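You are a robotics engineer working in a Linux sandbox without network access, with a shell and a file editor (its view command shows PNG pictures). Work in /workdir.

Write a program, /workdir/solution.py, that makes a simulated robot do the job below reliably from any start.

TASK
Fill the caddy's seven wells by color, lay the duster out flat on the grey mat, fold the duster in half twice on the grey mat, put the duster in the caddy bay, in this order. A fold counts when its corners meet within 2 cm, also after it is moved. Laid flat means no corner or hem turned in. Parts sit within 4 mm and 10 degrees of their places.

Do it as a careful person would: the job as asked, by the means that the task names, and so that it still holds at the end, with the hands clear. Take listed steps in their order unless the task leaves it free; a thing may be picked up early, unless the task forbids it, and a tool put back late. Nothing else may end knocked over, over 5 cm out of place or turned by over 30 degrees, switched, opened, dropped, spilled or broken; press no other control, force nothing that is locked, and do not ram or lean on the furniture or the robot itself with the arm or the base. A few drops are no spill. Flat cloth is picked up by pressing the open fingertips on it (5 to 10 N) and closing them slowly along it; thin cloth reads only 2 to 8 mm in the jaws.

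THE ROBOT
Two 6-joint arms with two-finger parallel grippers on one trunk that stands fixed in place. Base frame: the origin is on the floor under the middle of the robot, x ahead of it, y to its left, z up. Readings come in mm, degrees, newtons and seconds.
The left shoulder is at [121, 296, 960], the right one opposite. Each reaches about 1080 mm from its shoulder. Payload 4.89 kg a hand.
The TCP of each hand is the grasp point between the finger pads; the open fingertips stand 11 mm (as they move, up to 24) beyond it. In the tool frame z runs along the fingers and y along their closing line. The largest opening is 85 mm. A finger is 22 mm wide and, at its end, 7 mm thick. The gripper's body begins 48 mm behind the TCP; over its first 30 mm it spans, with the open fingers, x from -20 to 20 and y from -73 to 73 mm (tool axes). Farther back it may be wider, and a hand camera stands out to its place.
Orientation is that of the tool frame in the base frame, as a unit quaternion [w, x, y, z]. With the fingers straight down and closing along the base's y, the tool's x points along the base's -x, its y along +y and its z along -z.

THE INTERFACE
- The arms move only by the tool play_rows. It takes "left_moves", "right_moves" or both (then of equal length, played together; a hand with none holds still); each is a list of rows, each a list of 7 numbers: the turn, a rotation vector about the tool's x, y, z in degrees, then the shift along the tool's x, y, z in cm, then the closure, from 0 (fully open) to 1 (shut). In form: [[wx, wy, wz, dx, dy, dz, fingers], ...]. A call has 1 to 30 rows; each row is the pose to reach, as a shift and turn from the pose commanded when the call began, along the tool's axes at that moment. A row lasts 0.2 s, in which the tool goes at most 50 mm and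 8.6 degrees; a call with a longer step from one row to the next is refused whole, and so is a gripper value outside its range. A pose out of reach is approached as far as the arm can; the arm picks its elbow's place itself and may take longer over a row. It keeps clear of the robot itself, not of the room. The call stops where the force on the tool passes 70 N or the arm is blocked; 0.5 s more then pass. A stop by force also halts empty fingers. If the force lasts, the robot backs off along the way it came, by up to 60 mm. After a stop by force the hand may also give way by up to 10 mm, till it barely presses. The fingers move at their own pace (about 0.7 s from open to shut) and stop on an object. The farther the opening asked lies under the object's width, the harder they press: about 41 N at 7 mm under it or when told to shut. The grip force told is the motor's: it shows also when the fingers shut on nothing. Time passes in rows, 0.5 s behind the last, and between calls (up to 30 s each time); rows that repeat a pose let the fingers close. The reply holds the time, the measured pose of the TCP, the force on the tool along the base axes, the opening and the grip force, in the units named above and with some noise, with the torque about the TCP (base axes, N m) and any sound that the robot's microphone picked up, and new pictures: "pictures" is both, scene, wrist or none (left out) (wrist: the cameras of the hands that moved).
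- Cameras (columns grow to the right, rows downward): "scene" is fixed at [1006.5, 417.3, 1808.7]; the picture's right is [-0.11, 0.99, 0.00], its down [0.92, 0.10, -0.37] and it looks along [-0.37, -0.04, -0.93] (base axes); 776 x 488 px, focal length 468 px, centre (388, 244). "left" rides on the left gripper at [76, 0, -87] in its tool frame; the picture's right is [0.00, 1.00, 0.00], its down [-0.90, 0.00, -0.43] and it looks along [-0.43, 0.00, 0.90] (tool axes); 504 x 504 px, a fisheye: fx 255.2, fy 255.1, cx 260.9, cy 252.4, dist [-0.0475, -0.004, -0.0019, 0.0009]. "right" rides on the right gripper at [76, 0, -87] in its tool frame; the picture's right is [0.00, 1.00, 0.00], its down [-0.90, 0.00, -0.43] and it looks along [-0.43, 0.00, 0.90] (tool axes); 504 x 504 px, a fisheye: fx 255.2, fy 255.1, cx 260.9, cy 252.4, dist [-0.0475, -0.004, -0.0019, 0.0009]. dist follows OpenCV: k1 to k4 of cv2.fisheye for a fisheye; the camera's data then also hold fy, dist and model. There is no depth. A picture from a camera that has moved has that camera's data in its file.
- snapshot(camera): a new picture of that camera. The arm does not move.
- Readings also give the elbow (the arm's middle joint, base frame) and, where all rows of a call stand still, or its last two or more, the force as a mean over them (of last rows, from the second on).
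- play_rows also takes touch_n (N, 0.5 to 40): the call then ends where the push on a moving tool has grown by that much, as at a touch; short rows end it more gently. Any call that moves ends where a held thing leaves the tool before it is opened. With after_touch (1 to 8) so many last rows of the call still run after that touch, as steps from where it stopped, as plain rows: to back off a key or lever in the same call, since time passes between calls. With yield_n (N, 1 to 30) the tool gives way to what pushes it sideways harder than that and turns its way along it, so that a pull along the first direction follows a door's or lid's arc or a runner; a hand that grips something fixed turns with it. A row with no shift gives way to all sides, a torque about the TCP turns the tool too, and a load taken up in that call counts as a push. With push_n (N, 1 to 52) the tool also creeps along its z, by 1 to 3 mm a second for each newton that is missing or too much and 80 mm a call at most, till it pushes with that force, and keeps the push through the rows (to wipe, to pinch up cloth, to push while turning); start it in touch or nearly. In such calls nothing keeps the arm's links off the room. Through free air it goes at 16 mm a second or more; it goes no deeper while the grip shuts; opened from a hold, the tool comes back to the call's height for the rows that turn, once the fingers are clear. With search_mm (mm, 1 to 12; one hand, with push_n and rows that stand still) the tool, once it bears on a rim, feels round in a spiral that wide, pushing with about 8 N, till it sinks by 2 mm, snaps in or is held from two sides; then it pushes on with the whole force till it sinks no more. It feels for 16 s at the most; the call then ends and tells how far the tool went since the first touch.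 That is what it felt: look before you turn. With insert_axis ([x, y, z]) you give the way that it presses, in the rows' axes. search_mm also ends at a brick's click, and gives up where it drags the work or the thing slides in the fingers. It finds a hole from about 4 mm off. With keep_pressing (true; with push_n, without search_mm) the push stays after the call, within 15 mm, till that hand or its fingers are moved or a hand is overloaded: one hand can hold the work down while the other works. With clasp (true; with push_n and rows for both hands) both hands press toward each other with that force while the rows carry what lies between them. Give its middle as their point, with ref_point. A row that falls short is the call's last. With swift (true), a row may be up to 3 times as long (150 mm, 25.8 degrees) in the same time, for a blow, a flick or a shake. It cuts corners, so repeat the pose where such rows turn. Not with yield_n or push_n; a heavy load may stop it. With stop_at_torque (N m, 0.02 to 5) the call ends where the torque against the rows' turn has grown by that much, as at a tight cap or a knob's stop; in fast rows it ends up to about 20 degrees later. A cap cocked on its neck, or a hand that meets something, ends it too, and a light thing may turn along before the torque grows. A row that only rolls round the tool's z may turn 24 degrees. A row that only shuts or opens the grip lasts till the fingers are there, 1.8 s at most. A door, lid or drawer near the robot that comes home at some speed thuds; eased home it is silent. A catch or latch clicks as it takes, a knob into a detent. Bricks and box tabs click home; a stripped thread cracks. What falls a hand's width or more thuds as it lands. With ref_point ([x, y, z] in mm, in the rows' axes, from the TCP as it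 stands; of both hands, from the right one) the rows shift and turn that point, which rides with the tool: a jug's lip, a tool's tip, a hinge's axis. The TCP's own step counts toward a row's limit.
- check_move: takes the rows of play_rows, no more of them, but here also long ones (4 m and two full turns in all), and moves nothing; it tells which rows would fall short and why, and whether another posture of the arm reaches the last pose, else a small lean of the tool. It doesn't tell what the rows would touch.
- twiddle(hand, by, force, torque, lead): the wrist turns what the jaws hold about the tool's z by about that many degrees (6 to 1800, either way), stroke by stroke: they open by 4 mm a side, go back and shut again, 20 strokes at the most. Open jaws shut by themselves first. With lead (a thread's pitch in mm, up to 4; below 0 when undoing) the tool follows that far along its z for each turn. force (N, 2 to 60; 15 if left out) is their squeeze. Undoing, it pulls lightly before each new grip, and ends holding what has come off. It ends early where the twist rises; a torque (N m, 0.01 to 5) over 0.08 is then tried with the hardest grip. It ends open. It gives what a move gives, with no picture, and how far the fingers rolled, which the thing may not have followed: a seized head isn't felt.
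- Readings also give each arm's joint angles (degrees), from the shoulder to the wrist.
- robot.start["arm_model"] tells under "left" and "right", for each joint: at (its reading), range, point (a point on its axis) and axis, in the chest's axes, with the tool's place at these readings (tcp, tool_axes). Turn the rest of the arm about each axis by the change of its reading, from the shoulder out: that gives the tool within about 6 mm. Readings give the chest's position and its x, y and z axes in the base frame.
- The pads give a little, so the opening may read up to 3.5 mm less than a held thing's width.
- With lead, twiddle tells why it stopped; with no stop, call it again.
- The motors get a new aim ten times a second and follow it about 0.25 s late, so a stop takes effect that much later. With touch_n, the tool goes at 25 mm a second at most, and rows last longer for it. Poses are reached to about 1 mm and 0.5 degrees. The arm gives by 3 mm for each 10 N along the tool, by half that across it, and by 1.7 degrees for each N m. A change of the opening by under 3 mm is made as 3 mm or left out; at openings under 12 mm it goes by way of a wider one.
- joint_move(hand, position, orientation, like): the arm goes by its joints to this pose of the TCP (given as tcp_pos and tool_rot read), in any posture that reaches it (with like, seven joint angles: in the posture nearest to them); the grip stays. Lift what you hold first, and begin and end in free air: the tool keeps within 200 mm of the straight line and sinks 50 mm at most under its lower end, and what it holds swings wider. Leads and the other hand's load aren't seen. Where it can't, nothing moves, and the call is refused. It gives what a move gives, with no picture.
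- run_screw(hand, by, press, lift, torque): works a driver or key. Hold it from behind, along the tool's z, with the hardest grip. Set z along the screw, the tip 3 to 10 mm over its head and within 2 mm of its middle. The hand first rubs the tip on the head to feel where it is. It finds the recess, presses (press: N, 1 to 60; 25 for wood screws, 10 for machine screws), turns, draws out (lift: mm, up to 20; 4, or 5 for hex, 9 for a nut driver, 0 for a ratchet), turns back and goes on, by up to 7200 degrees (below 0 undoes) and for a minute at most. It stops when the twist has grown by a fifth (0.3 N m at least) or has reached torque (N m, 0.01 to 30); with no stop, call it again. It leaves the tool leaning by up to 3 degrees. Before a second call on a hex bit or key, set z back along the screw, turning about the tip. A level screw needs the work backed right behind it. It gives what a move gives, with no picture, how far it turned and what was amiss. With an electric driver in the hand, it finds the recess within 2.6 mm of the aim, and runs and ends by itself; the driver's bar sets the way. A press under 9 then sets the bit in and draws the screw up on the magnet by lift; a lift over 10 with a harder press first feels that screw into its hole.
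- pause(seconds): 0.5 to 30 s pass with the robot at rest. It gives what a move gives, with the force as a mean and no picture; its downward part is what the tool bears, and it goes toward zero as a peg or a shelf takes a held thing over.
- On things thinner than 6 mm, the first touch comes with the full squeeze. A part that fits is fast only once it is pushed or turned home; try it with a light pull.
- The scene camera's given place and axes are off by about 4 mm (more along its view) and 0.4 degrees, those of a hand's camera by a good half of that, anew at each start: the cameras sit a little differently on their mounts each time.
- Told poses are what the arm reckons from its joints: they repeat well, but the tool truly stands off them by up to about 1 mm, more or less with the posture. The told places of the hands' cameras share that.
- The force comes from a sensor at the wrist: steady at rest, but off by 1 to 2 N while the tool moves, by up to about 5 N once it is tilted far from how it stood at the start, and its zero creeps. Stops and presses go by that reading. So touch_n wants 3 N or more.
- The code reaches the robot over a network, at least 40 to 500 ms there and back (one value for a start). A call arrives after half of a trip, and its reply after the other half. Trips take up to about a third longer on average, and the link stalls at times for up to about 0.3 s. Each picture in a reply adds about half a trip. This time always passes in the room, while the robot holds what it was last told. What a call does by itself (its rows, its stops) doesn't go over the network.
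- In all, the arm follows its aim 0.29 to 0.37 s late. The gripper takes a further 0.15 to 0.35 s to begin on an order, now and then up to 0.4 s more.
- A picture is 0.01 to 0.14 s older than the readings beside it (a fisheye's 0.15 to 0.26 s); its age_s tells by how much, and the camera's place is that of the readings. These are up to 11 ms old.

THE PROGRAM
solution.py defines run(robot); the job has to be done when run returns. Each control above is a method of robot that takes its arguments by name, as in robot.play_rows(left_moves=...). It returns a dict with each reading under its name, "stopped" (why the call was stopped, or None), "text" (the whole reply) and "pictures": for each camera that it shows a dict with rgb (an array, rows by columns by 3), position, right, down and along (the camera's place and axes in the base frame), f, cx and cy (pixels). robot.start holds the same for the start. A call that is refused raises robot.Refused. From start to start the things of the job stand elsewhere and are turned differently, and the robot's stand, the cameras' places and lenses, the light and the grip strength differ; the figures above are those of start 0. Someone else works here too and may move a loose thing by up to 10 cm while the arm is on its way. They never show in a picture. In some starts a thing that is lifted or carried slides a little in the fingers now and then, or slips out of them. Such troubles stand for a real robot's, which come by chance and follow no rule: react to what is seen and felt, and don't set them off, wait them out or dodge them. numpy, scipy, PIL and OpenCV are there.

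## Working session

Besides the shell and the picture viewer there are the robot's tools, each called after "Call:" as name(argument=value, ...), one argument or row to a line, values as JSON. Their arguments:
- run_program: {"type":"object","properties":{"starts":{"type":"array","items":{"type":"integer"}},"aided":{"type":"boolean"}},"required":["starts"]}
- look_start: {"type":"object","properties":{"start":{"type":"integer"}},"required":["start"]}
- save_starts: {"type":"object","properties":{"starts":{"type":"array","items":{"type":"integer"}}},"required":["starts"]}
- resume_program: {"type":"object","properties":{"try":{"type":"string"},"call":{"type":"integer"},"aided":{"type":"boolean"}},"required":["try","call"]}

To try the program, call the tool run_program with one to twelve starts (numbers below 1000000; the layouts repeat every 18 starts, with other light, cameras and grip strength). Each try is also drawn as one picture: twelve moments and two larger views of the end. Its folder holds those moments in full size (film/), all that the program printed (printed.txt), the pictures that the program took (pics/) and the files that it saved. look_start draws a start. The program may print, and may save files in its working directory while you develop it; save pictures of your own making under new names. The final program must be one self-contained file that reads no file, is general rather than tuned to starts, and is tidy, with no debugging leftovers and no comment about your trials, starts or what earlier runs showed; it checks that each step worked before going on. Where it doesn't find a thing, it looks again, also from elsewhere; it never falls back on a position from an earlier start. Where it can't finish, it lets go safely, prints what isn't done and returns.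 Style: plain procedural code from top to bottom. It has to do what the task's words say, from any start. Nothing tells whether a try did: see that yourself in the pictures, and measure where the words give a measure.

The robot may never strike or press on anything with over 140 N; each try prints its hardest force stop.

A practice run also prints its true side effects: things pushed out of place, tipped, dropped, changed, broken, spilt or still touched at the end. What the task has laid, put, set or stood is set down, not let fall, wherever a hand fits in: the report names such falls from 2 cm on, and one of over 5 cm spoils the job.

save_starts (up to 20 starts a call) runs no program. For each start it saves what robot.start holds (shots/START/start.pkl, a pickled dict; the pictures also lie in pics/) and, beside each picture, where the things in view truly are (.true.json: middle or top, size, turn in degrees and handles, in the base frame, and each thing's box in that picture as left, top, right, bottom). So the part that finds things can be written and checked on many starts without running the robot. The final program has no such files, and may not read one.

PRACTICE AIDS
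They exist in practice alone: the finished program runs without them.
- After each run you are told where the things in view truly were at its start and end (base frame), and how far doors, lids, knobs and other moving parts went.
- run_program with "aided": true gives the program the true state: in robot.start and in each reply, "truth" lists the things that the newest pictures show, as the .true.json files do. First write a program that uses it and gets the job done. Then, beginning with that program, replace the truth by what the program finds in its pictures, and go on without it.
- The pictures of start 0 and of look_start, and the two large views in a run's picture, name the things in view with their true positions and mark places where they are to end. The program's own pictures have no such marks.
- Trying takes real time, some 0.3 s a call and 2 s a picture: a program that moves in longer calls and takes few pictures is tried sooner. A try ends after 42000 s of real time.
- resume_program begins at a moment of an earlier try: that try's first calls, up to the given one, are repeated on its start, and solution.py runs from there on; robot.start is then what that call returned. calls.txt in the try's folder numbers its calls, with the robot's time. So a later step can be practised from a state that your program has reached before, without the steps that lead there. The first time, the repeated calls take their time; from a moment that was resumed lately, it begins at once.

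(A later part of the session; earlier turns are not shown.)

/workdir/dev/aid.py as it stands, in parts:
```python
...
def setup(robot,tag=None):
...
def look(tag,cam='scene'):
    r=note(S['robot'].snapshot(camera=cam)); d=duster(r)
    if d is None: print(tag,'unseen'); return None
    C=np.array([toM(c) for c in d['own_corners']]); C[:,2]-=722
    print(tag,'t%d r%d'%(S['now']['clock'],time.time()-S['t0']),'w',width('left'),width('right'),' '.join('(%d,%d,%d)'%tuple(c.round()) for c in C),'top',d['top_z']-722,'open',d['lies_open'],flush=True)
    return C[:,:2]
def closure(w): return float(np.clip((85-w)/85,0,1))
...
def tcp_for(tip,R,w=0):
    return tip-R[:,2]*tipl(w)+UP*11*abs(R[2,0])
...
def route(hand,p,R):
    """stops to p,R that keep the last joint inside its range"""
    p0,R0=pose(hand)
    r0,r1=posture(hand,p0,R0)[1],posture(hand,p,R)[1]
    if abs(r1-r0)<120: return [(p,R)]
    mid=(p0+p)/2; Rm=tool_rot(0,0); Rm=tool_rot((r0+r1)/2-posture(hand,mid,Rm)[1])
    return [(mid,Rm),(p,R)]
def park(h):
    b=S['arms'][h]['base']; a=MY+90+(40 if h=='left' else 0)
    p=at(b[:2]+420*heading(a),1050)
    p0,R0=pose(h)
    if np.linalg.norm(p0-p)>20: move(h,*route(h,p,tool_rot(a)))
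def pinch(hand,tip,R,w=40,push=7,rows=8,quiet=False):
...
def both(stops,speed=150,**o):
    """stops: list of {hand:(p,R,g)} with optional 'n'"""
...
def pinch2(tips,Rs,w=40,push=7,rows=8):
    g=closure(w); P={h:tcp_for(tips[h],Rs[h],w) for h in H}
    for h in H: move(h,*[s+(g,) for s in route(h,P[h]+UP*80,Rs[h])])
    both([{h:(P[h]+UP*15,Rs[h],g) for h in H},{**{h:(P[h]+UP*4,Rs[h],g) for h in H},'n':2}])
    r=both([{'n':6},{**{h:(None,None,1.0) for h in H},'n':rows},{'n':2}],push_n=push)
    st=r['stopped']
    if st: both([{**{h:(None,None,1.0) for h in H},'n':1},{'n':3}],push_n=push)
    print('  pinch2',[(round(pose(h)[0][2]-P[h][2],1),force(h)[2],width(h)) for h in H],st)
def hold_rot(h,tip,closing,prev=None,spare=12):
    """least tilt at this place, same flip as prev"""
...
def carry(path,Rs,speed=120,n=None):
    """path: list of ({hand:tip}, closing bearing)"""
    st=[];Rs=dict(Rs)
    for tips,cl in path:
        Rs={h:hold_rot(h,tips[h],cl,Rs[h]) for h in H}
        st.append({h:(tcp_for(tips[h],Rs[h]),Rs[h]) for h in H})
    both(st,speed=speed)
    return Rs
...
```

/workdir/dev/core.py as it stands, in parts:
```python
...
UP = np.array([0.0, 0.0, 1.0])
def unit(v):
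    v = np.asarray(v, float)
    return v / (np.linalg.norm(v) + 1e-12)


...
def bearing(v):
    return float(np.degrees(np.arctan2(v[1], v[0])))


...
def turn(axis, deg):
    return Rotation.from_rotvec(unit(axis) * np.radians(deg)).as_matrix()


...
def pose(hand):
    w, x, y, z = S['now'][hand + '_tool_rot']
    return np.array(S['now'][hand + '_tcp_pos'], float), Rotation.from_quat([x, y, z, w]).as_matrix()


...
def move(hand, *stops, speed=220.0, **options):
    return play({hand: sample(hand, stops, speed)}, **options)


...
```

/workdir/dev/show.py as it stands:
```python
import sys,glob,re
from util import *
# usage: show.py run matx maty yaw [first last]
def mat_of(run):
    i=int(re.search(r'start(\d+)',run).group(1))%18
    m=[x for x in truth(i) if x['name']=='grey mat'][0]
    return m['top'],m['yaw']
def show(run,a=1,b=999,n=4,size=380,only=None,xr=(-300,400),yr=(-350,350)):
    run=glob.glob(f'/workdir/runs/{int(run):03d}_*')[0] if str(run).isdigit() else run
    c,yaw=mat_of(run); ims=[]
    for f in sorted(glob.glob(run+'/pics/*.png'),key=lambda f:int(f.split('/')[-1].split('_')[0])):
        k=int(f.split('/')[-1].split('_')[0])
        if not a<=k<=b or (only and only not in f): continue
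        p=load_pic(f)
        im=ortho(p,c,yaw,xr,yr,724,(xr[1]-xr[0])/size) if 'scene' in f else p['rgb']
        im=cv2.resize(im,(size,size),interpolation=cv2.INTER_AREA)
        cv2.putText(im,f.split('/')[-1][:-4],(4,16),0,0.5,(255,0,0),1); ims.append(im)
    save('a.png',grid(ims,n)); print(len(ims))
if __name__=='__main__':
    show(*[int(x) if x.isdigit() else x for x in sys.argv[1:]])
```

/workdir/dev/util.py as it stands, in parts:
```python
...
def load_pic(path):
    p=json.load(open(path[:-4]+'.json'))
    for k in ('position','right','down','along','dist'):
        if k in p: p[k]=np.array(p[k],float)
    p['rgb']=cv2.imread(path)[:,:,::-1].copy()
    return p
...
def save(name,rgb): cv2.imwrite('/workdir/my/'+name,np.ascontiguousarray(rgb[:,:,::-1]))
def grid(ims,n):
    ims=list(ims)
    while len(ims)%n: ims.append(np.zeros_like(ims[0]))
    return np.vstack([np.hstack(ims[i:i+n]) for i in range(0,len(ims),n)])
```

View /workdir/my/a.png

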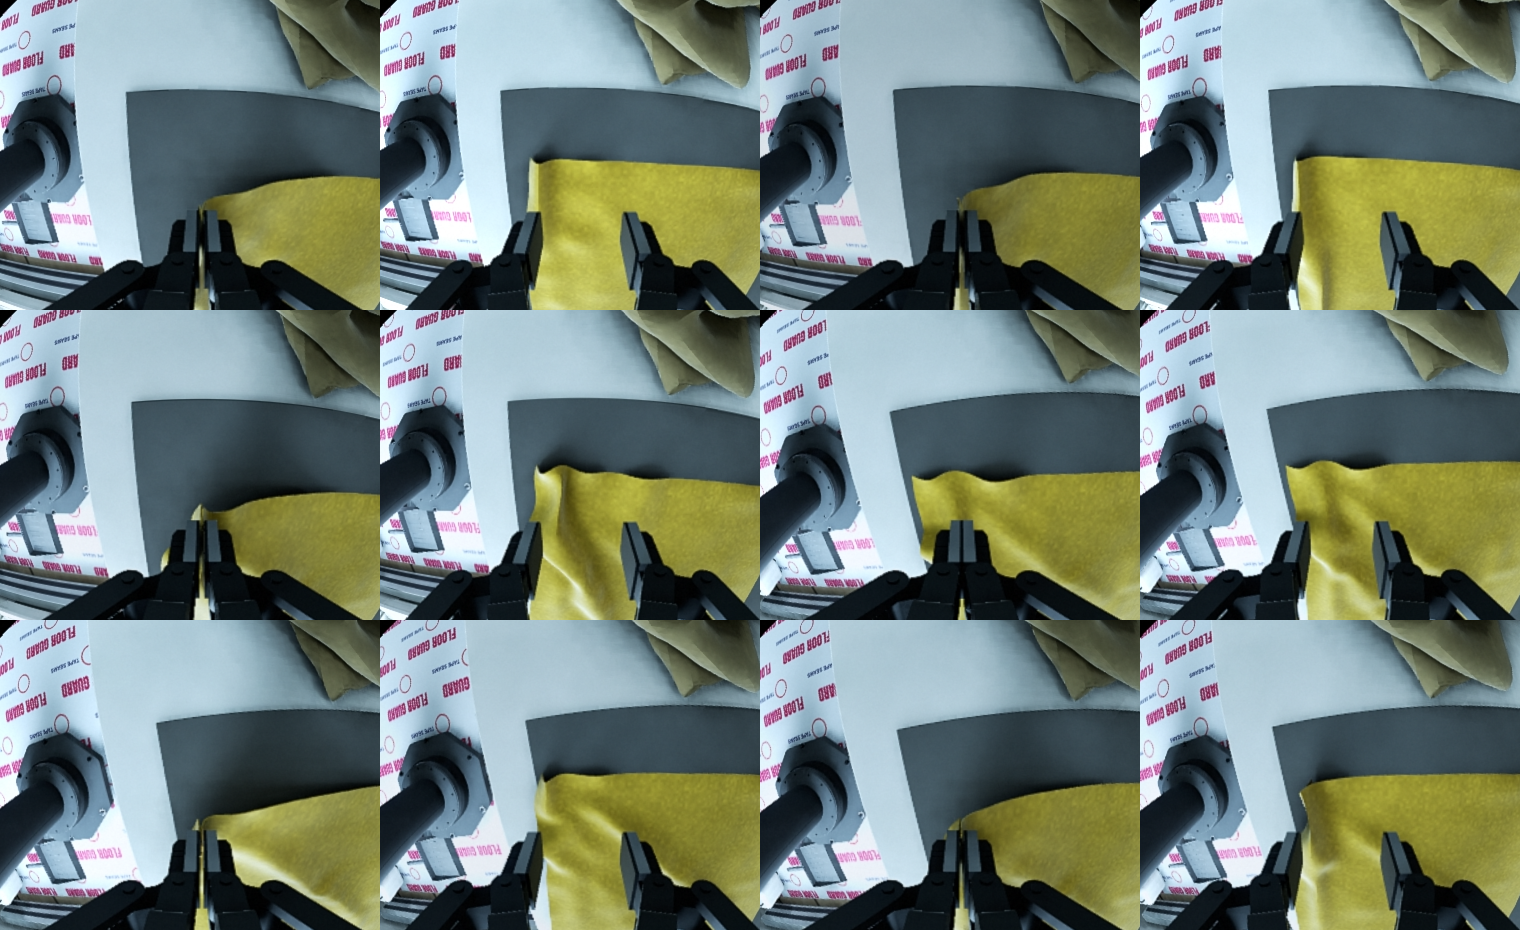

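```bash
cd /workdir/dev && cat > e2.py <<'EOF'

def run(robot):
    setup(robot)
    C=look('start')
    sg={'left':-1,'right':1}
    # re-lay by the clean hem with a flip, then fold
    pair={'left':0,'right':1}
    e=unit(C[1]-C[0]); n=-np.array([-e[1],e[0]])
    tips={h:M(*(C[pair[h]]-sg[h]*e*16-n*15),722) for h in H}
    Rs={h:hold_rot(h,tips[h],MY+bearing(n)) for h in H}
    pinch2(tips,Rs,w=45)
    half=np.linalg.norm(tips['left']-tips['right'])/2
    def bar(c,z,e=np.array([1.,0])): return ({h:M(*(np.array(c)+sg[h]*e*half),722+z) for h in H},MY+bearing(e)+90)
    Rs=carry([bar((0,-170),60),bar((0,-100),220),bar((0,-60),310),bar((0,-190),310)],Rs)
    both([{'n':5}])
    look('hang')
    Rs=carry([bar((0,-195),280),bar((0,-170),240),bar((0,0),80),bar((0,65),25),bar((0,72),15)],Rs)
    look('held','left')
    both([{**{h:(None,None,0.5) for h in H},'n':4},{'n':2},{h:(pose(h)[0]+UP*60,None) for h in H}])
    look('rel','left')
    park('right');park('left')
    C=look('laid')
    e=unit(C[1]-C[0]); n=np.array([-e[1],e[0]])
    pair={'left':3,'right':2}
    e=unit(C[2]-C[3]); n=-np.array([-e[1],e[0]])
    tips={h:M(*(C[pair[h]]-sg[h]*e*16-n*15),722) for h in H}
    Rs={h:hold_rot(h,tips[h],MY+bearing(n)) for h in H}
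    pinch2(tips,Rs,w=45)
    half=np.linalg.norm(tips['left']-tips['right'])/2
    a=(C[2]+C[3])/2-n*15; b=(C[0]+C[1])/2+n*22
    Rs=carry([bar(a+(b-a)*t,z,e) for t,z in [(0.03,30),(0.2,90),(0.5,125),(0.8,90),(0.95,40),(1,12)]],Rs,speed=100)
    look('held','left')
    both([{**{h:(None,None,0.5) for h in H},'n':4},{'n':2},{h:(pose(h)[0]+UP*60,None) for h in H}])
    look('rel','left')
    park('right');park('left')
    C=look('fold1')
EOF
cat core.py kin.py aid.py e2.py > ../solution.py
```

```text
(no output)
```

Call:
resume_program(
  try="010_start3",
  call=20,
  aided=true,
)

```text
start 3: the program ran to its end; ended at 158 s after 26 calls; force stops 0; side effects: none; picture: runs/012_start3/film.png
truly, at the start (base frame, mm): paint pot middle [931.0, -249.0, 746.0], turned -151.0 degrees; paint pot middle [926.0, -325.0, 746.0], turned 73.0 degrees; paint pot middle [1018.0, -252.0, 746.0], turned 13.0 degrees; wax stick middle [869.0, -263.0, 745.0], turned -116.0 degrees; wax stick middle [827.0, -264.0, 745.0], turned -18.0 degrees; wax stick middle [1026.0, -364.0, 745.0], turned 45.0 degrees; wax stick middle [830.0, -346.0, 745.0], turned -105.0 degrees; duster middle [654.0, -272.0, 735.0], its own corners [[638.0, -208.0, 721.0], [557.0, -256.0, 721.0], [773.0, -309.0, 721.0], [727.0, -180.0, 722.0]], 32% lying open; grey mat top [798.0, 25.0, 722.0], turned -90.0 degrees; caddy bay top [686.0, -483.0, 726.0], turned -90.0 degrees; touch-up caddy middle [748.0, -483.0, 738.0], turned -90.0 degrees
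truly, at the end (base frame, mm): paint pot middle [931.0, -249.0, 746.0], turned -151.0 degrees; paint pot middle [926.0, -325.0, 746.0], turned 73.0 degrees; paint pot middle [1018.0, -252.0, 746.0], turned 13.0 degrees; wax stick middle [869.0, -263.0, 745.0], turned -116.0 degrees; wax stick middle [827.0, -264.0, 745.0], turned -18.0 degrees; wax stick middle [1026.0, -364.0, 745.0], turned 45.0 degrees; wax stick middle [830.0, -346.0, 745.0], turned -105.0 degrees; duster middle [823.0, 21.0, 724.0], its own corners [[887.0, 166.0, 737.0], [887.0, -129.0, 727.0], [864.0, -119.0, 739.0], [831.0, 168.0, 735.0]], 48% lying open; grey mat top [798.0, 25.0, 722.0], turned -90.0 degrees; caddy bay top [686.0, -483.0, 726.0], turned -90.0 degrees; touch-up caddy middle [748.0, -483.0, 738.0], turned -90.0 degrees
start t68 r0 w 43.1 43.1 (-147,-195,1) (148,-190,2) (138,78,1) (-139,75,1) top 18.0 open 0.94
  pinch2 [(np.float64(3.7), np.float64(8.7), 2.1), (np.float64(4.1), np.float64(7.4), 5.5)] None
hang t97 r65 w 2.1 2.1 (-145,-190,305) (132,-200,295) (159,-203,53) (-136,-199,43) top 319.0 open 0.12
held t101 r81 w 2.1 2.1 (-144,72,15) (131,61,5) (162,-179,10) (-135,-190,11) top 30.0 open 0.9
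rel t105 r89 w 43.1 42.8 (-144,90,19) (139,93,24) (162,-179,10) (-135,-190,11) top 24.0 open 0.98
laid t114 r94 w 43.1 42.8 (-144,90,19) (139,93,24) (162,-179,10) (-135,-190,11) top 24.0 open 0.98
  pinch2 [(np.float64(3.7), np.float64(7.0), 6.5), (np.float64(4.3), np.float64(8.0), 8.4)] None
held t145 r146 w 1.5 2.1 (-141,89,15) (153,89,5) (143,75,12) (-138,65,22) top 22.0 open 0.48
rel t149 r161 w 42.8 42.4 (-141,89,15) (154,89,5) (144,66,17) (-143,33,13) top 17.0 open 0.48
fold1 t158 r166 w 42.8 42.8 (-141,89,15) (154,89,5) (144,66,17) (-143,33,13) top 17.0 open 0.48
```

```bash
cd /workdir/dev && python3 show.py 12 28 99 4 380; tail -3 ../runs/012_start3/calls.txt
```

```text
9
44 153.5 s play_rows
45 158.1 s play_rows
46 158.2 s snapshot
```

View /workdir/my/a.png

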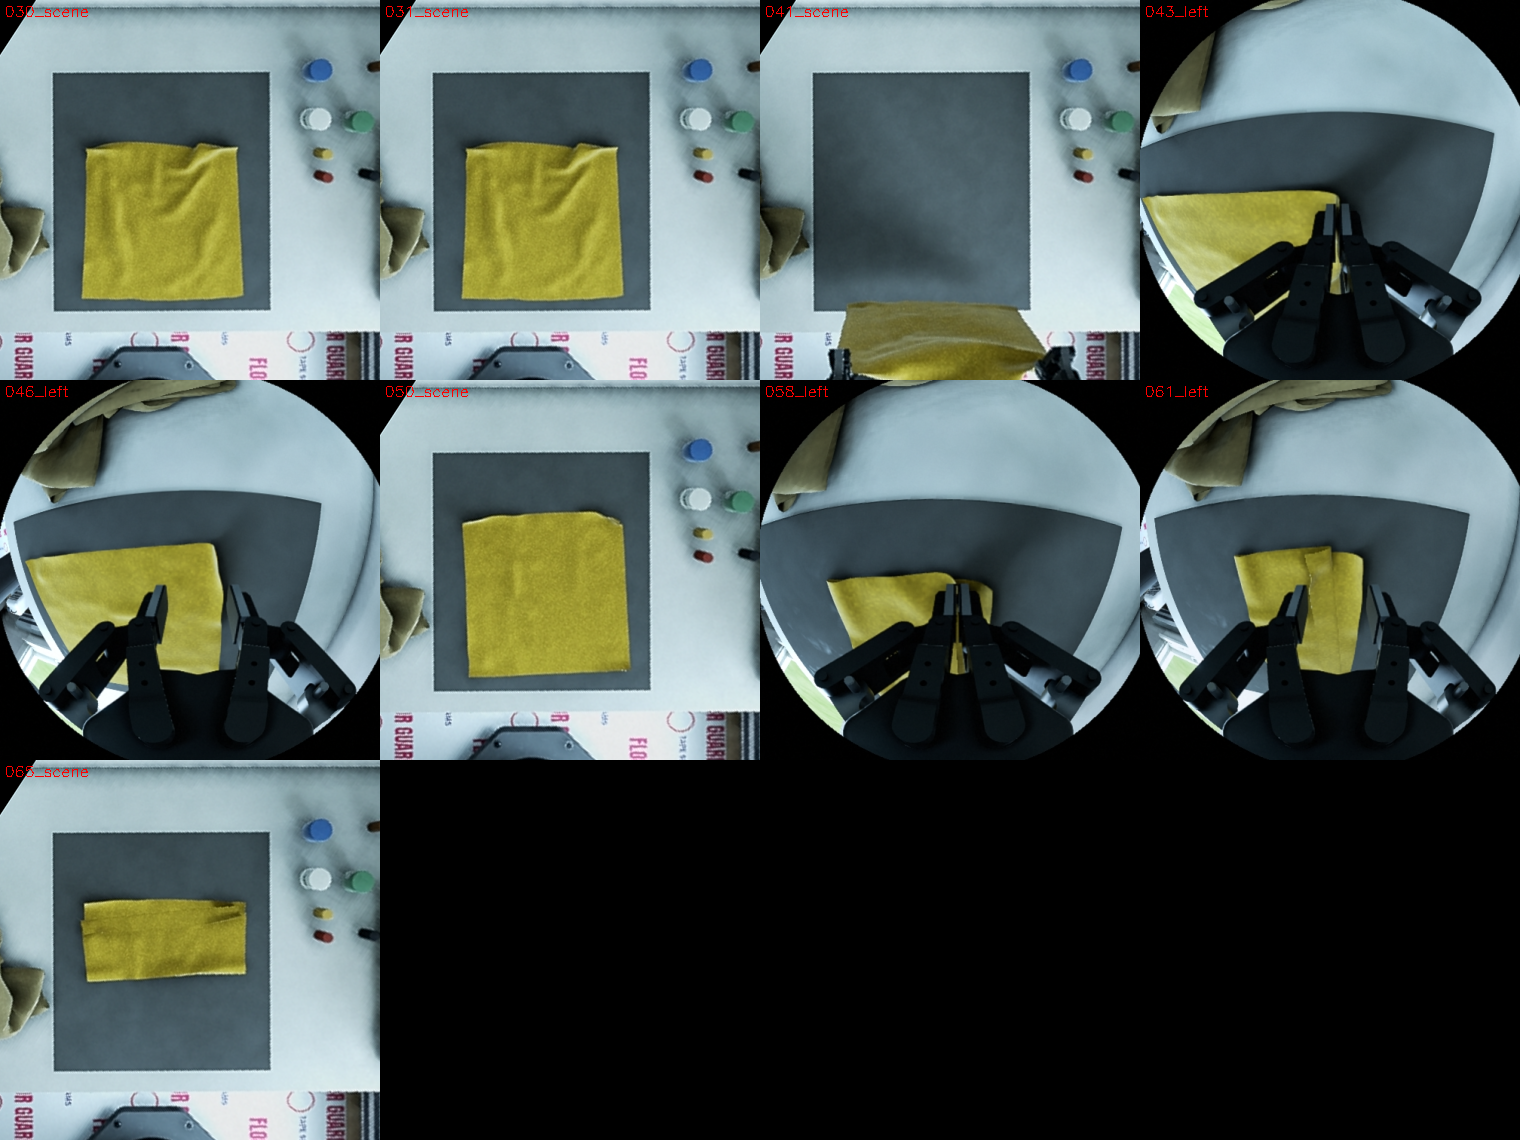

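```bash
cd /workdir/dev && grep -n snapshot ../runs/012_start3/calls.txt | cut -d: -f2 | tr '\n' ';'; cat > e2.py <<'EOF'

def run(robot):
    setup(robot)
    C=look('start')
    for h,k,sx,F in (('left',0,1,10),('right',1,-1,30)):
        x,y=C[k][0]+sx*14,C[k][1]
        R=hold_rot(h,M(x,y,722),MY+90)
        T=lambda y,z,x=x: tcp_for(M(x,y,722+z),R)
        move(h,*[s+(1.0,) for s in route(h,T(y-40,60),R)],(T(y-40,30),R)); look('before',h)
        move(h,(T(y-40,6),R),(T(y+8,5),R),speed=50); look('swept',h)
        move(h,(None,None,None,8),push_n=F); look('pressed',h)
        move(h,(T(y+8,40),R),(T(y-40,30),R),speed=80); look('after',h)
        park(h)
    look('end')
EOF
cat core.py kin.py aid.py e2.py > ../solution.py
```

```text
1 0.1 s snapshot;9 24.2 s snapshot;15 51.5 s snapshot;20 68.5 s snapshot;21 68.7 s snapshot;28 97.2 s snapshot;30 102.0 s snapshot;32 105.9 s snapshot;35 114.8 s snapshot;41 145.1 s snapshot;43 150.0 s snapshot;46 158.2 s snapshot;
```

Call:
resume_program(
  try="012_start3",
  call=35,
  aided=true,
)

```text
start 3: the program ran to its end; ended at 149 s after 20 calls; force stops 0; side effects: none; picture: runs/013_start3/film.png
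truly, at the start (base frame, mm): paint pot middle [931.0, -249.0, 746.0], turned -151.0 degrees; paint pot middle [926.0, -325.0, 746.0], turned 73.0 degrees; paint pot middle [1018.0, -252.0, 746.0], turned 13.0 degrees; wax stick middle [869.0, -263.0, 745.0], turned -116.0 degrees; wax stick middle [827.0, -264.0, 745.0], turned -18.0 degrees; wax stick middle [1026.0, -364.0, 745.0], turned 45.0 degrees; wax stick middle [830.0, -346.0, 745.0], turned -105.0 degrees; duster middle [654.0, -272.0, 735.0], its own corners [[638.0, -208.0, 721.0], [557.0, -256.0, 721.0], [773.0, -309.0, 721.0], [727.0, -180.0, 722.0]], 32% lying open; grey mat top [798.0, 25.0, 722.0], turned -90.0 degrees; caddy bay top [686.0, -483.0, 726.0], turned -90.0 degrees; touch-up caddy middle [748.0, -483.0, 738.0], turned -90.0 degrees
truly, at the end (base frame, mm): paint pot middle [931.0, -249.0, 746.0], turned -151.0 degrees; paint pot middle [926.0, -325.0, 746.0], turned 73.0 degrees; paint pot middle [1018.0, -252.0, 746.0], turned 13.0 degrees; wax stick middle [869.0, -263.0, 745.0], turned -116.0 degrees; wax stick middle [827.0, -264.0, 745.0], turned -18.0 degrees; wax stick middle [1026.0, -364.0, 745.0], turned 45.0 degrees; wax stick middle [830.0, -346.0, 745.0], turned -105.0 degrees; duster middle [759.0, 18.0, 723.0], its own corners [[899.0, 171.0, 732.0], [912.0, -121.0, 730.0], [619.0, -137.0, 732.0], [608.0, 160.0, 733.0]], 99% lying open; grey mat top [798.0, 25.0, 722.0], turned -90.0 degrees; caddy bay top [686.0, -483.0, 726.0], turned -90.0 degrees; touch-up caddy middle [748.0, -483.0, 738.0], turned -90.0 degrees
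start t114 r0 w 43.1 42.8 (-144,90,19) (139,93,24) (162,-179,10) (-135,-190,11) top 24.0 open 0.98
before t119 r3 w 0.0 42.8 (-144,90,19) (139,93,24) (162,-179,10) (-135,-190,11) top 24.0 open 0.98
swept t122 r8 w 0.0 42.8 (-146,103,6) (139,93,24) (162,-179,10) (-135,-190,11) top 24.0 open 0.99
pressed t125 r17 w 0.0 42.8 (-146,104,0) (139,93,24) (162,-179,10) (-135,-190,11) top 24.0 open 0.99
after t127 r22 w 0.0 42.8 (-146,101,10) (139,93,24) (162,-179,10) (-135,-190,11) top 24.0 open 0.99
before t136 r28 w 0.0 0.0 (-146,101,10) (139,93,24) (162,-179,10) (-135,-190,11) top 24.0 open 0.99
swept t139 r34 w 0.0 0.0 (-146,101,10) (146,115,1) (162,-179,10) (-135,-190,11) top 11.0 open 0.99
pressed t142 r40 w 0.0 0.0 (-146,101,10) (146,116,1) (162,-179,10) (-135,-190,11) top 11.0 open 0.99
SHORT None _width: 0.0
right_finger_force: 19.6
right_joint angles: [13.0, 63.4, 0.0, 48.9, 112.3, 89.9, -77.5]
right_elbow: [429.0, -328.0, 1149.9]
right joints allow a turn about the tool's z of: [250.0, -90.0]
chest position: [-0.1, 0.0, 959.9]
chest axes: [[1.0, 0.0, 0.0], [0.0, 1.0, 0.0], [0.0, 0.0, 1.0]]
after t144 r44 w 0.0 0.0 (-146,101,10) (146,114,8) (162,-179,10) (-135,-190,11) top 11.0 open 0.99
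end t149 r48 w 0.0 0.0 (-146,101,10) (146,114,8) (162,-179,10) (-135,-190,11) top 11.0 open 0.99
```

```bash
cd /workdir/dev && cat > wr.py <<'EOF'
from show import *
run=glob.glob(f'/workdir/runs/{int(sys.argv[1]):03d}_*'+(sys.argv[4] if len(sys.argv)>4 else ''))[0]; n=int(sys.argv[2]); cols=int(sys.argv[3])
fs=[f for f in sorted(glob.glob(run+'/pics/*.png')) if 'scene' not in f][-n:]
ims=[]
for f in fs:
    im=load_pic(f)['rgb'][70:350,80:440].copy(); cv2.putText(im,f.split('/')[-1][:-4],(4,16),0,0.5,(255,0,0),1); ims.append(im)
save('a.png',grid(ims,cols))
EOF
python3 wr.py 13 8 4
```

```text
(no output)
```

View /workdir/my/a.png

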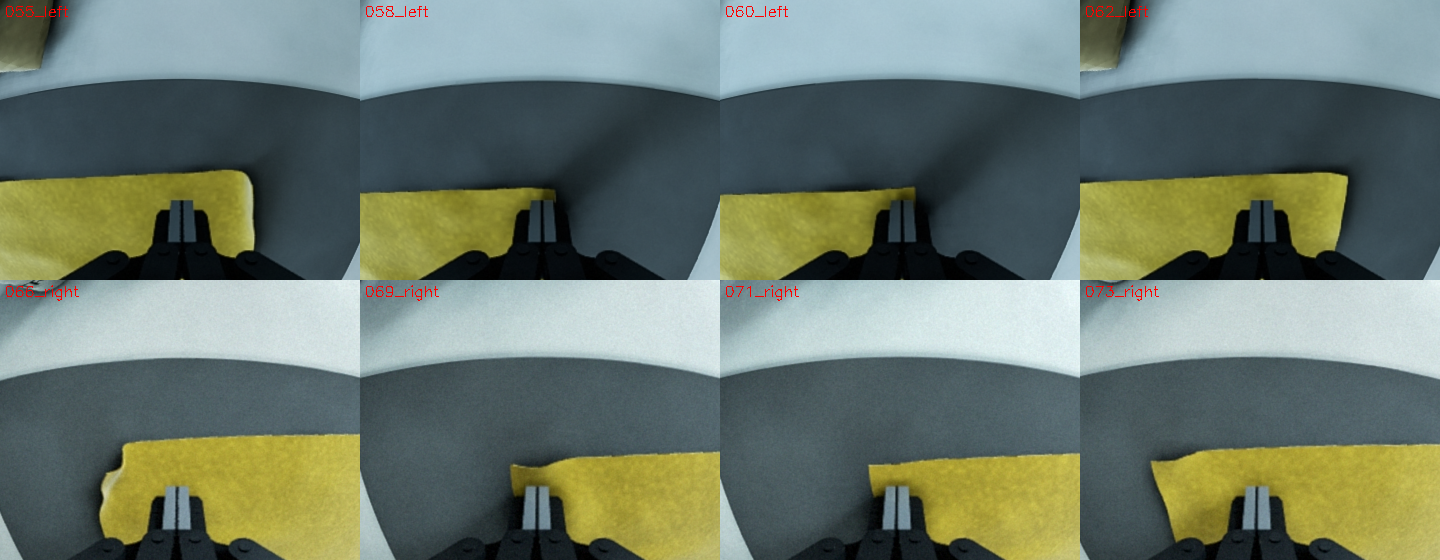

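```bash
cd /workdir/dev && cat >> aid.py <<'EOF'
def W(v): return M(v[0],v[1],0)-M(0,0,0)
def wipe(hands,f,z,opn=34,go=42,cam=None):
    """open, then pass the rear finger over the hem at height z (absolute)"""
    g=closure(opn)
    both([{**{h:(None,None,g) for h in hands},'n':3},{'n':2}])
    if cam: look(' open',cam)
    P={h:pose(h)[0]+UP*(z-(pose(h)[0]-tcp_for(np.zeros(3),pose(h)[1],opn))[2]) for h in hands}
    both([{h:(P[h],None) for h in hands},{h:(P[h]+W(f)*go,None) for h in hands}],speed=50)
    if cam: look(' wiped',cam)
    both([{h:(P[h]+W(f)*go+UP*50-W(f)*10,None) for h in hands}])
    if cam: look(' off',cam)
EOF
cat > e2.py <<'EOF'

def run(robot):
    setup(robot)
    C=look('start')
    sg={'left':-1,'right':1}
    pair={'left':0,'right':1}
    e=unit(C[1]-C[0]); n=-np.array([-e[1],e[0]])
    tips={h:M(*(C[pair[h]]-sg[h]*e*18-n*10),722) for h in H}
    Rs={h:hold_rot(h,tips[h],MY+bearing(n)) for h in H}
    pinch2(tips,Rs,w=42)
    half=np.linalg.norm(tips['left']-tips['right'])/2
    def bar(c,z,e=np.array([1.,0])): return ({h:M(*(np.array(c)+sg[h]*e*half),722+z) for h in H},MY+bearing(e)+90)
    a=(C[0]+C[1])/2-n*10; b=(C[2]+C[3])/2+n*28
    print(a,b)
    Rs=carry([bar(a+(b-a)*t,z,e) for t,z in [(0.03,30),(0.2,90),(0.5,125),(0.8,90),(0.95,40),(1,12)]],Rs,speed=100)
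    look('held','left')
    wipe(H,-n,722+6,cam='left')
    park('right');park('left')
    C=look('fold1')
    h='right'
    a=(C[1]+C[2])/2-[0,65]; b=(C[0]+C[3])/2-[0,65]; f=unit(b-a)
    tip=M(*(a+f*12),722); R=hold_rot(h,tip,MY+bearing(f))
    pinch(h,tip,R,w=45)
    a=a+f*12; b=b-f*28
    move(h,*[(tcp_for(M(*(a+(b-a)*t),722+z),R),R) for t,z in [(0.03,30),(0.2,90),(0.5,120),(0.8,90),(0.95,40),(1,16)]],speed=100)
    look('held',h)
    wipe([h],f,722+9,cam=h)
    park(h)
    C=look('fold2')
EOF
cat core.py kin.py aid.py e2.py > ../solution.py
```

```text
(no output)
```

Call:
resume_program(
  try="010_start3",
  call=20,
  aided=true,
)

```text
start 3: the program ran to its end; ended at 140 s after 29 calls; force stops 0; side effects: none; picture: runs/014_start3/film.png
truly, at the start (base frame, mm): paint pot middle [931.0, -249.0, 746.0], turned -151.0 degrees; paint pot middle [926.0, -325.0, 746.0], turned 73.0 degrees; paint pot middle [1018.0, -252.0, 746.0], turned 13.0 degrees; wax stick middle [869.0, -263.0, 745.0], turned -116.0 degrees; wax stick middle [827.0, -264.0, 745.0], turned -18.0 degrees; wax stick middle [1026.0, -364.0, 745.0], turned 45.0 degrees; wax stick middle [830.0, -346.0, 745.0], turned -105.0 degrees; duster middle [654.0, -272.0, 735.0], its own corners [[638.0, -208.0, 721.0], [557.0, -256.0, 721.0], [773.0, -309.0, 721.0], [727.0, -180.0, 722.0]], 32% lying open; grey mat top [798.0, 25.0, 722.0], turned -90.0 degrees; caddy bay top [686.0, -483.0, 726.0], turned -90.0 degrees; touch-up caddy middle [748.0, -483.0, 738.0], turned -90.0 degrees
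truly, at the end (base frame, mm): paint pot middle [931.0, -249.0, 746.0], turned -151.0 degrees; paint pot middle [926.0, -325.0, 746.0], turned 73.0 degrees; paint pot middle [1018.0, -252.0, 746.0], turned 13.0 degrees; wax stick middle [869.0, -263.0, 745.0], turned -116.0 degrees; wax stick middle [827.0, -264.0, 745.0], turned -18.0 degrees; wax stick middle [1026.0, -364.0, 745.0], turned 45.0 degrees; wax stick middle [830.0, -346.0, 745.0], turned -105.0 degrees; duster middle [821.0, 82.0, 728.0], its own corners [[859.0, 163.0, 728.0], [854.0, 164.0, 724.0], [842.0, -6.0, 729.0], [869.0, 158.0, 723.0]], 25% lying open; grey mat top [798.0, 25.0, 722.0], turned -90.0 degrees; caddy bay top [686.0, -483.0, 726.0], turned -90.0 degrees; touch-up caddy middle [748.0, -483.0, 738.0], turned -90.0 degrees
start t68 r0 w 43.1 43.1 (-147,-195,1) (148,-190,2) (138,78,1) (-139,75,1) top 18.0 open 0.94
  pinch2 [(np.float64(3.0), np.float64(5.4), 2.1), (np.float64(3.4), np.float64(7.6), 6.1)] None
[   0.33053281 -182.50143606] [-2.54918808e-02  4.85040210e+01]
held t93 r61 w 2.1 2.5 (-146,44,7) (138,51,22) (147,83,1) (-139,75,0) top 23.0 open 0.5
 open t97 r76 w 34.0 34.4 (-146,39,4) (142,42,15) (147,83,1) (-139,75,0) top 17.0 open 0.5
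 wiped t99 r85 w 34.0 34.8 (-148,68,6) (139,74,14) (146,90,1) (-136,73,0) top 21.0 open 0.45
 off t101 r89 w 34.0 34.4 (-148,60,4) (138,80,15) (146,90,1) (-135,73,1) top 17.0 open 0.45
fold1 t109 r95 w 34.0 34.4 (-148,60,4) (138,80,15) (146,90,1) (-135,73,1) top 17.0 open 0.45
  pinch touch 2.1 end 4.2 f 7.2 w 6.5 
SHORT None ght_grip_width: 2.1
right_finger_force: 23.7
right_joint angles: [28.7, 86.8, 0.0, 1.2, 87.7, 90.0, 24.9]
right_elbow: [428.9, -209.9, 983.8]
right joints allow a turn about the tool's z of: [0.0, 0.0]
chest position: [0.0, -0.1, 959.9]
chest axes: [[1.0, 0.0, 0.0], [0.0, 1.0, 0.0], [0.0, 0.0, 1.0]]
held t129 r160 w 34.0 2.1 (-138,61,6) (-104,36,37) (23,40,8) (-133,71,1) top 40.0 open 0.24
 open t132 r171 w 34.0 34.0 (-138,61,6) (-140,55,2) (23,40,7) (-133,71,0) top 34.0 open 0.24
SHORT None nt 3 at its end (1 is at the shoulder); short by 9.0 mm and 0.0 degrees)
left joints allow a turn about the tool's z of: [150.0, -190.0]
right joints allow a turn about the tool's z of: [150.0, -200.0]
chest position: [0.0, -0.1, 959.9]
chest axes: [[1.0, 0.0, 0.0], [0.0, 1.0, 0.0], [0.0, 0.0, 1.0]]
 wiped t134 r173 w 34.0 34.0 (-138,61,6) (-140,55,2) (23,40,7) (-133,71,0) top 34.0 open 0.24
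SHORT None t 3 at its end (1 is at the shoulder); short by 20.0 mm and 0.0 degrees)
left joints allow a turn about the tool's z of: [150.0, -190.0]
right joints allow a turn about the tool's z of: [150.0, -200.0]
chest position: [0.0, -0.1, 959.9]
chest axes: [[1.0, 0.0, 0.0], [0.0, 1.0, 0.0], [0.0, 0.0, 1.0]]
 off t135 r176 w 34.0 34.0 (-138,61,6) (-140,55,2) (23,40,7) (-133,71,0) top 34.0 open 0.24
fold2 t140 r182 w 34.0 34.0 (-138,61,6) (-139,56,2) (31,44,7) (-133,71,1) top 37.0 open 0.25
```

```bash
cd /workdir/dev && python3 show.py 14 32 99 5 310; tail -1 ../runs/014_start3/calls.txt
```

```text
10
49 140.3 s snapshot
```

View /workdir/my/a.png

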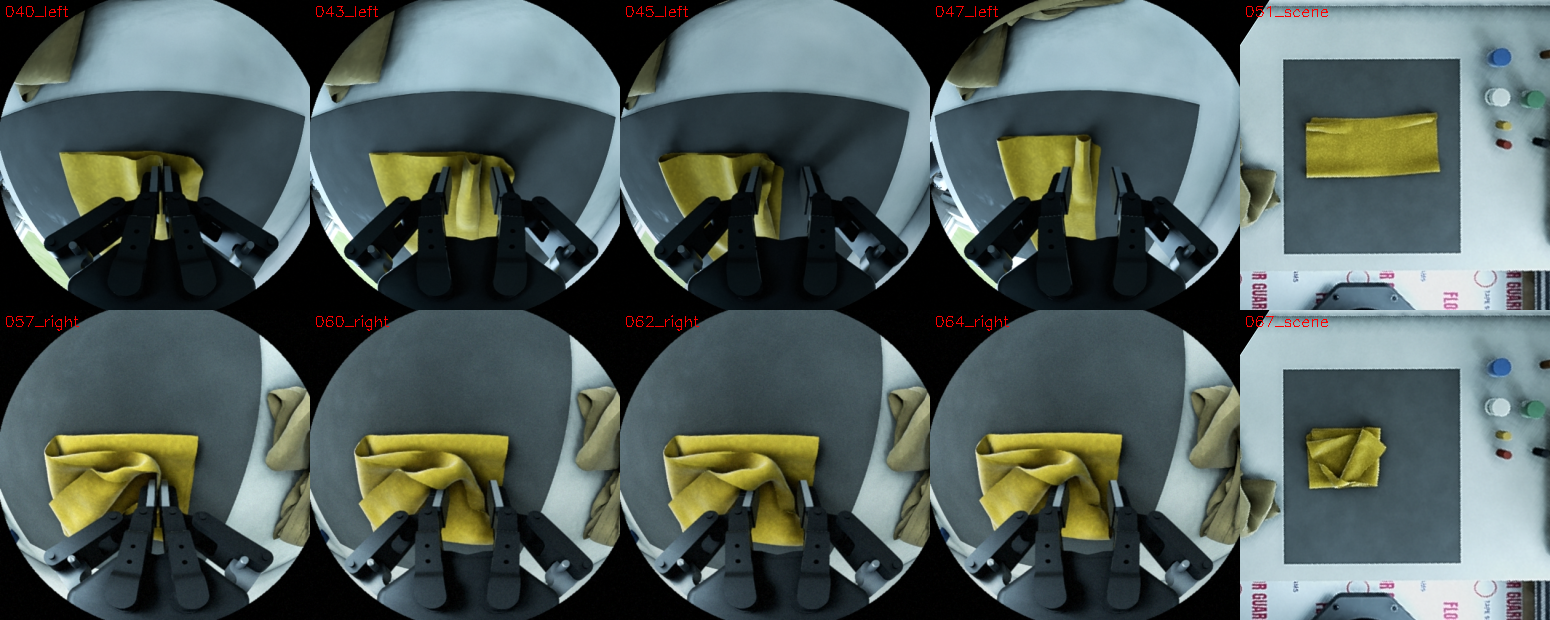

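```bash
cd /workdir/dev && grep snapshot ../runs/014_start3/calls.txt | tr '\n' ';'; cat > e2.py <<'EOF'

def run(robot):
    setup(robot)
    C=look('start')
    V=[(12,45,20,0),(10,45,7,7),(30,45,7,0),(5,50,12,12),(35,55,20,0),(18,70,10,5)]
    for i,(ins,w,push,roll) in enumerate(V):
        h=('right','left')[i%2]
        k=(1,2) if h=='right' else (0,3)
        f=np.array([-1.,0]) if h=='right' else np.array([1.,0])
        x=max(C[k[0]][0],C[k[1]][0]) if h=='right' else min(C[k[0]][0],C[k[1]][0])
        tip=M(*(np.array([x,12])+f*ins),722); R=hold_rot(h,tip,MY+bearing(f))
        R=turn(np.cross(UP,W(f)),-roll)@R
        print(V[i],h)
        pinch(h,tip+UP*np.sin(np.radians(roll))*w/2,R,w=w,push=push)
        p=pose(h)[0]
        move(h,(p+UP*45+W(f)*10,None),(None,None,None,3),speed=100); look(' up',h)
        move(h,(p+UP*12,None),(None,None,0.4,4),(p+UP*70,None),speed=100); C=look(' dn',h)
EOF
cat core.py kin.py aid.py e2.py > ../solution.py
```

```text
1 0.1 s snapshot;9 24.2 s snapshot;15 51.5 s snapshot;20 68.5 s snapshot;21 68.7 s snapshot;27 93.9 s snapshot;29 97.8 s snapshot;31 100.0 s snapshot;33 101.4 s snapshot;36 109.6 s snapshot;41 129.4 s snapshot;43 132.8 s snapshot;45 134.2 s snapshot;47 135.4 s snapshot;49 140.3 s snapshot;
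```

Call:
resume_program(
  try="014_start3",
  call=36,
  aided=true,
)

```text
start 3: the program ran to its end; ended at 207 s after 43 calls; force stops 0; side effects: none; picture: runs/015_start3/film.png
truly, at the start (base frame, mm): paint pot middle [931.0, -249.0, 746.0], turned -151.0 degrees; paint pot middle [926.0, -325.0, 746.0], turned 73.0 degrees; paint pot middle [1018.0, -252.0, 746.0], turned 13.0 degrees; wax stick middle [869.0, -263.0, 745.0], turned -116.0 degrees; wax stick middle [827.0, -264.0, 745.0], turned -18.0 degrees; wax stick middle [1026.0, -364.0, 745.0], turned 45.0 degrees; wax stick middle [830.0, -346.0, 745.0], turned -105.0 degrees; duster middle [654.0, -272.0, 735.0], its own corners [[638.0, -208.0, 721.0], [557.0, -256.0, 721.0], [773.0, -309.0, 721.0], [727.0, -180.0, 722.0]], 32% lying open; grey mat top [798.0, 25.0, 722.0], turned -90.0 degrees; caddy bay top [686.0, -483.0, 726.0], turned -90.0 degrees; touch-up caddy middle [748.0, -483.0, 738.0], turned -90.0 degrees
truly, at the end (base frame, mm): paint pot middle [931.0, -249.0, 746.0], turned -151.0 degrees; paint pot middle [926.0, -325.0, 746.0], turned 73.0 degrees; paint pot middle [1018.0, -252.0, 746.0], turned 13.0 degrees; wax stick middle [869.0, -263.0, 745.0], turned -116.0 degrees; wax stick middle [827.0, -264.0, 745.0], turned -18.0 degrees; wax stick middle [1026.0, -364.0, 745.0], turned 45.0 degrees; wax stick middle [830.0, -346.0, 745.0], turned -105.0 degrees; duster middle [826.0, 22.0, 728.0], its own corners [[869.0, 156.0, 727.0], [849.0, -126.0, 743.0], [882.0, -120.0, 723.0], [843.0, 163.0, 726.0]], 38% lying open; grey mat top [798.0, 25.0, 722.0], turned -90.0 degrees; work shorts middle [768.0, 380.0, 746.0], its own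 corners (two of the hem, then the upper outer ends) [[845.0, 352.0, 721.0], [668.0, 344.0, 721.0], [779.0, 384.0, 741.0], [789.0, 355.0, 748.0]], the middle of its top edge [840.0, 339.0, 744.0], 21% lying open; touch-up caddy middle [748.0, -483.0, 738.0], turned -90.0 degrees
t joints allow a turn about the tool's z of: [160.0, -180.0]
chest position: [0.0, -0.1, 959.9]
chest axes: [[1.0, 0.0, 0.0], [0.0, 1.0, 0.0], [0.0, 0.0, 1.0]]
 up t122 r44 w 34.0 2.1 (-134,60,4) (150,85,21) (146,90,1) (-131,68,1) top 49.0 open 0.43
 dn t126 r54 w 34.0 51.1 (-134,61,4) (148,77,22) (147,90,1) (-131,68,1) top 22.0 open 0.44
(10, 45, 7, 7) left
  pinch touch 0.7 end 1.1 f 6.8 w 5.1 
 up t143 r112 w 1.5 51.1 (-124,59,48) (147,76,22) (147,90,1) (-129,65,1) top 53.0 open 0.43
 dn t146 r124 w 50.7 51.1 (-137,56,5) (147,76,22) (147,90,1) (-129,66,1) top 22.0 open 0.44
(30, 45, 7, 0) right
  pinch touch 2.2 end 4.4 f 6.9 w 2.1 
 up t157 r180 w 50.7 2.1 (-123,62,5) (144,52,50) (148,90,1) (-128,65,1) top 60.0 open 0.41
 dn t161 r197 w 50.7 51.1 (-123,63,5) (158,66,19) (149,91,1) (-128,65,1) top 21.0 open 0.43
(5, 50, 12, 12) left
  pinch touch 1.0 end -0.8 f 10.8 w 0.0 
SHORT None p_width: 51.1
right_finger_force: 0.1
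right_joint angles: [14.2, 54.2, 0.0, 58.1, 112.2, 90.0, 14.3]
right_elbow: [393.0, -329.0, 1209.0]
left joints allow a turn about the tool's z of: [180.0, -160.0]
chest position: [0.0, -0.1, 959.9]
chest axes: [[1.0, 0.0, 0.0], [0.0, 1.0, 0.0], [0.0, 0.0, 1.0]]
 up t170 r220 w 0.0 51.1 (-123,64,6) (158,66,19) (149,91,1) (-124,62,1) top 21.0 open 0.43
 dn t174 r225 w 50.7 51.1 (-123,64,6) (158,66,19) (149,91,1) (-124,62,1) top 21.0 open 0.43
(35, 55, 20, 0) right
  pinch touch 1.9 end 5.9 f 20.2 w 5.5 
SHORT None _width: 2.5
right_finger_force: 23.7
right_joint angles: [14.6, 56.8, 0.0, 59.0, 116.0, 90.1, 14.5]
right_elbow: [401.9, -324.0, 1193.1]
right joints allow a turn about the tool's z of: [160.0, -190.0]
chest position: [0.0, -0.1, 959.9]
chest axes: [[1.0, 0.0, 0.0], [0.0, 1.0, 0.0], [0.0, 0.0, 1.0]]
 up t188 r304 w 50.7 2.5 (-104,63,4) (150,37,44) (144,78,28) (-123,60,1) top 68.0 open 0.32
 dn t192 r319 w 50.7 50.7 (-104,63,4) (170,46,14) (155,86,1) (-123,60,1) top 32.0 open 0.37
(18, 70, 10, 5) left
  pinch touch 0.5 end 8.8 f 10.7 w 8.0 
SHORT None p_width: 50.7
right_finger_force: 0.1
right_joint angles: [14.0, 54.4, 0.0, 57.9, 112.5, 90.1, 13.9]
right_elbow: [393.9, -330.0, 1206.8]
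left joints allow a turn about the tool's z of: [180.0, -160.0]
chest position: [0.0, -0.1, 959.9]
chest axes: [[1.0, 0.0, 0.0], [0.0, 1.0, 0.0], [0.0, 0.0, 1.0]]
 up t203 r376 w 4.0 50.7 (-114,76,53) (151,51,21) (146,83,1) (-116,40,27) top 72.0 open 0.35
 dn t207 r392 w 51.1 50.7 (-131,71,5) (151,51,21) (145,84,1) (-138,45,4) top 32.0 open 0.38
```

```bash
cd /workdir/dev && python3 wr.py 15 12 4
```

```text
(no output)
```

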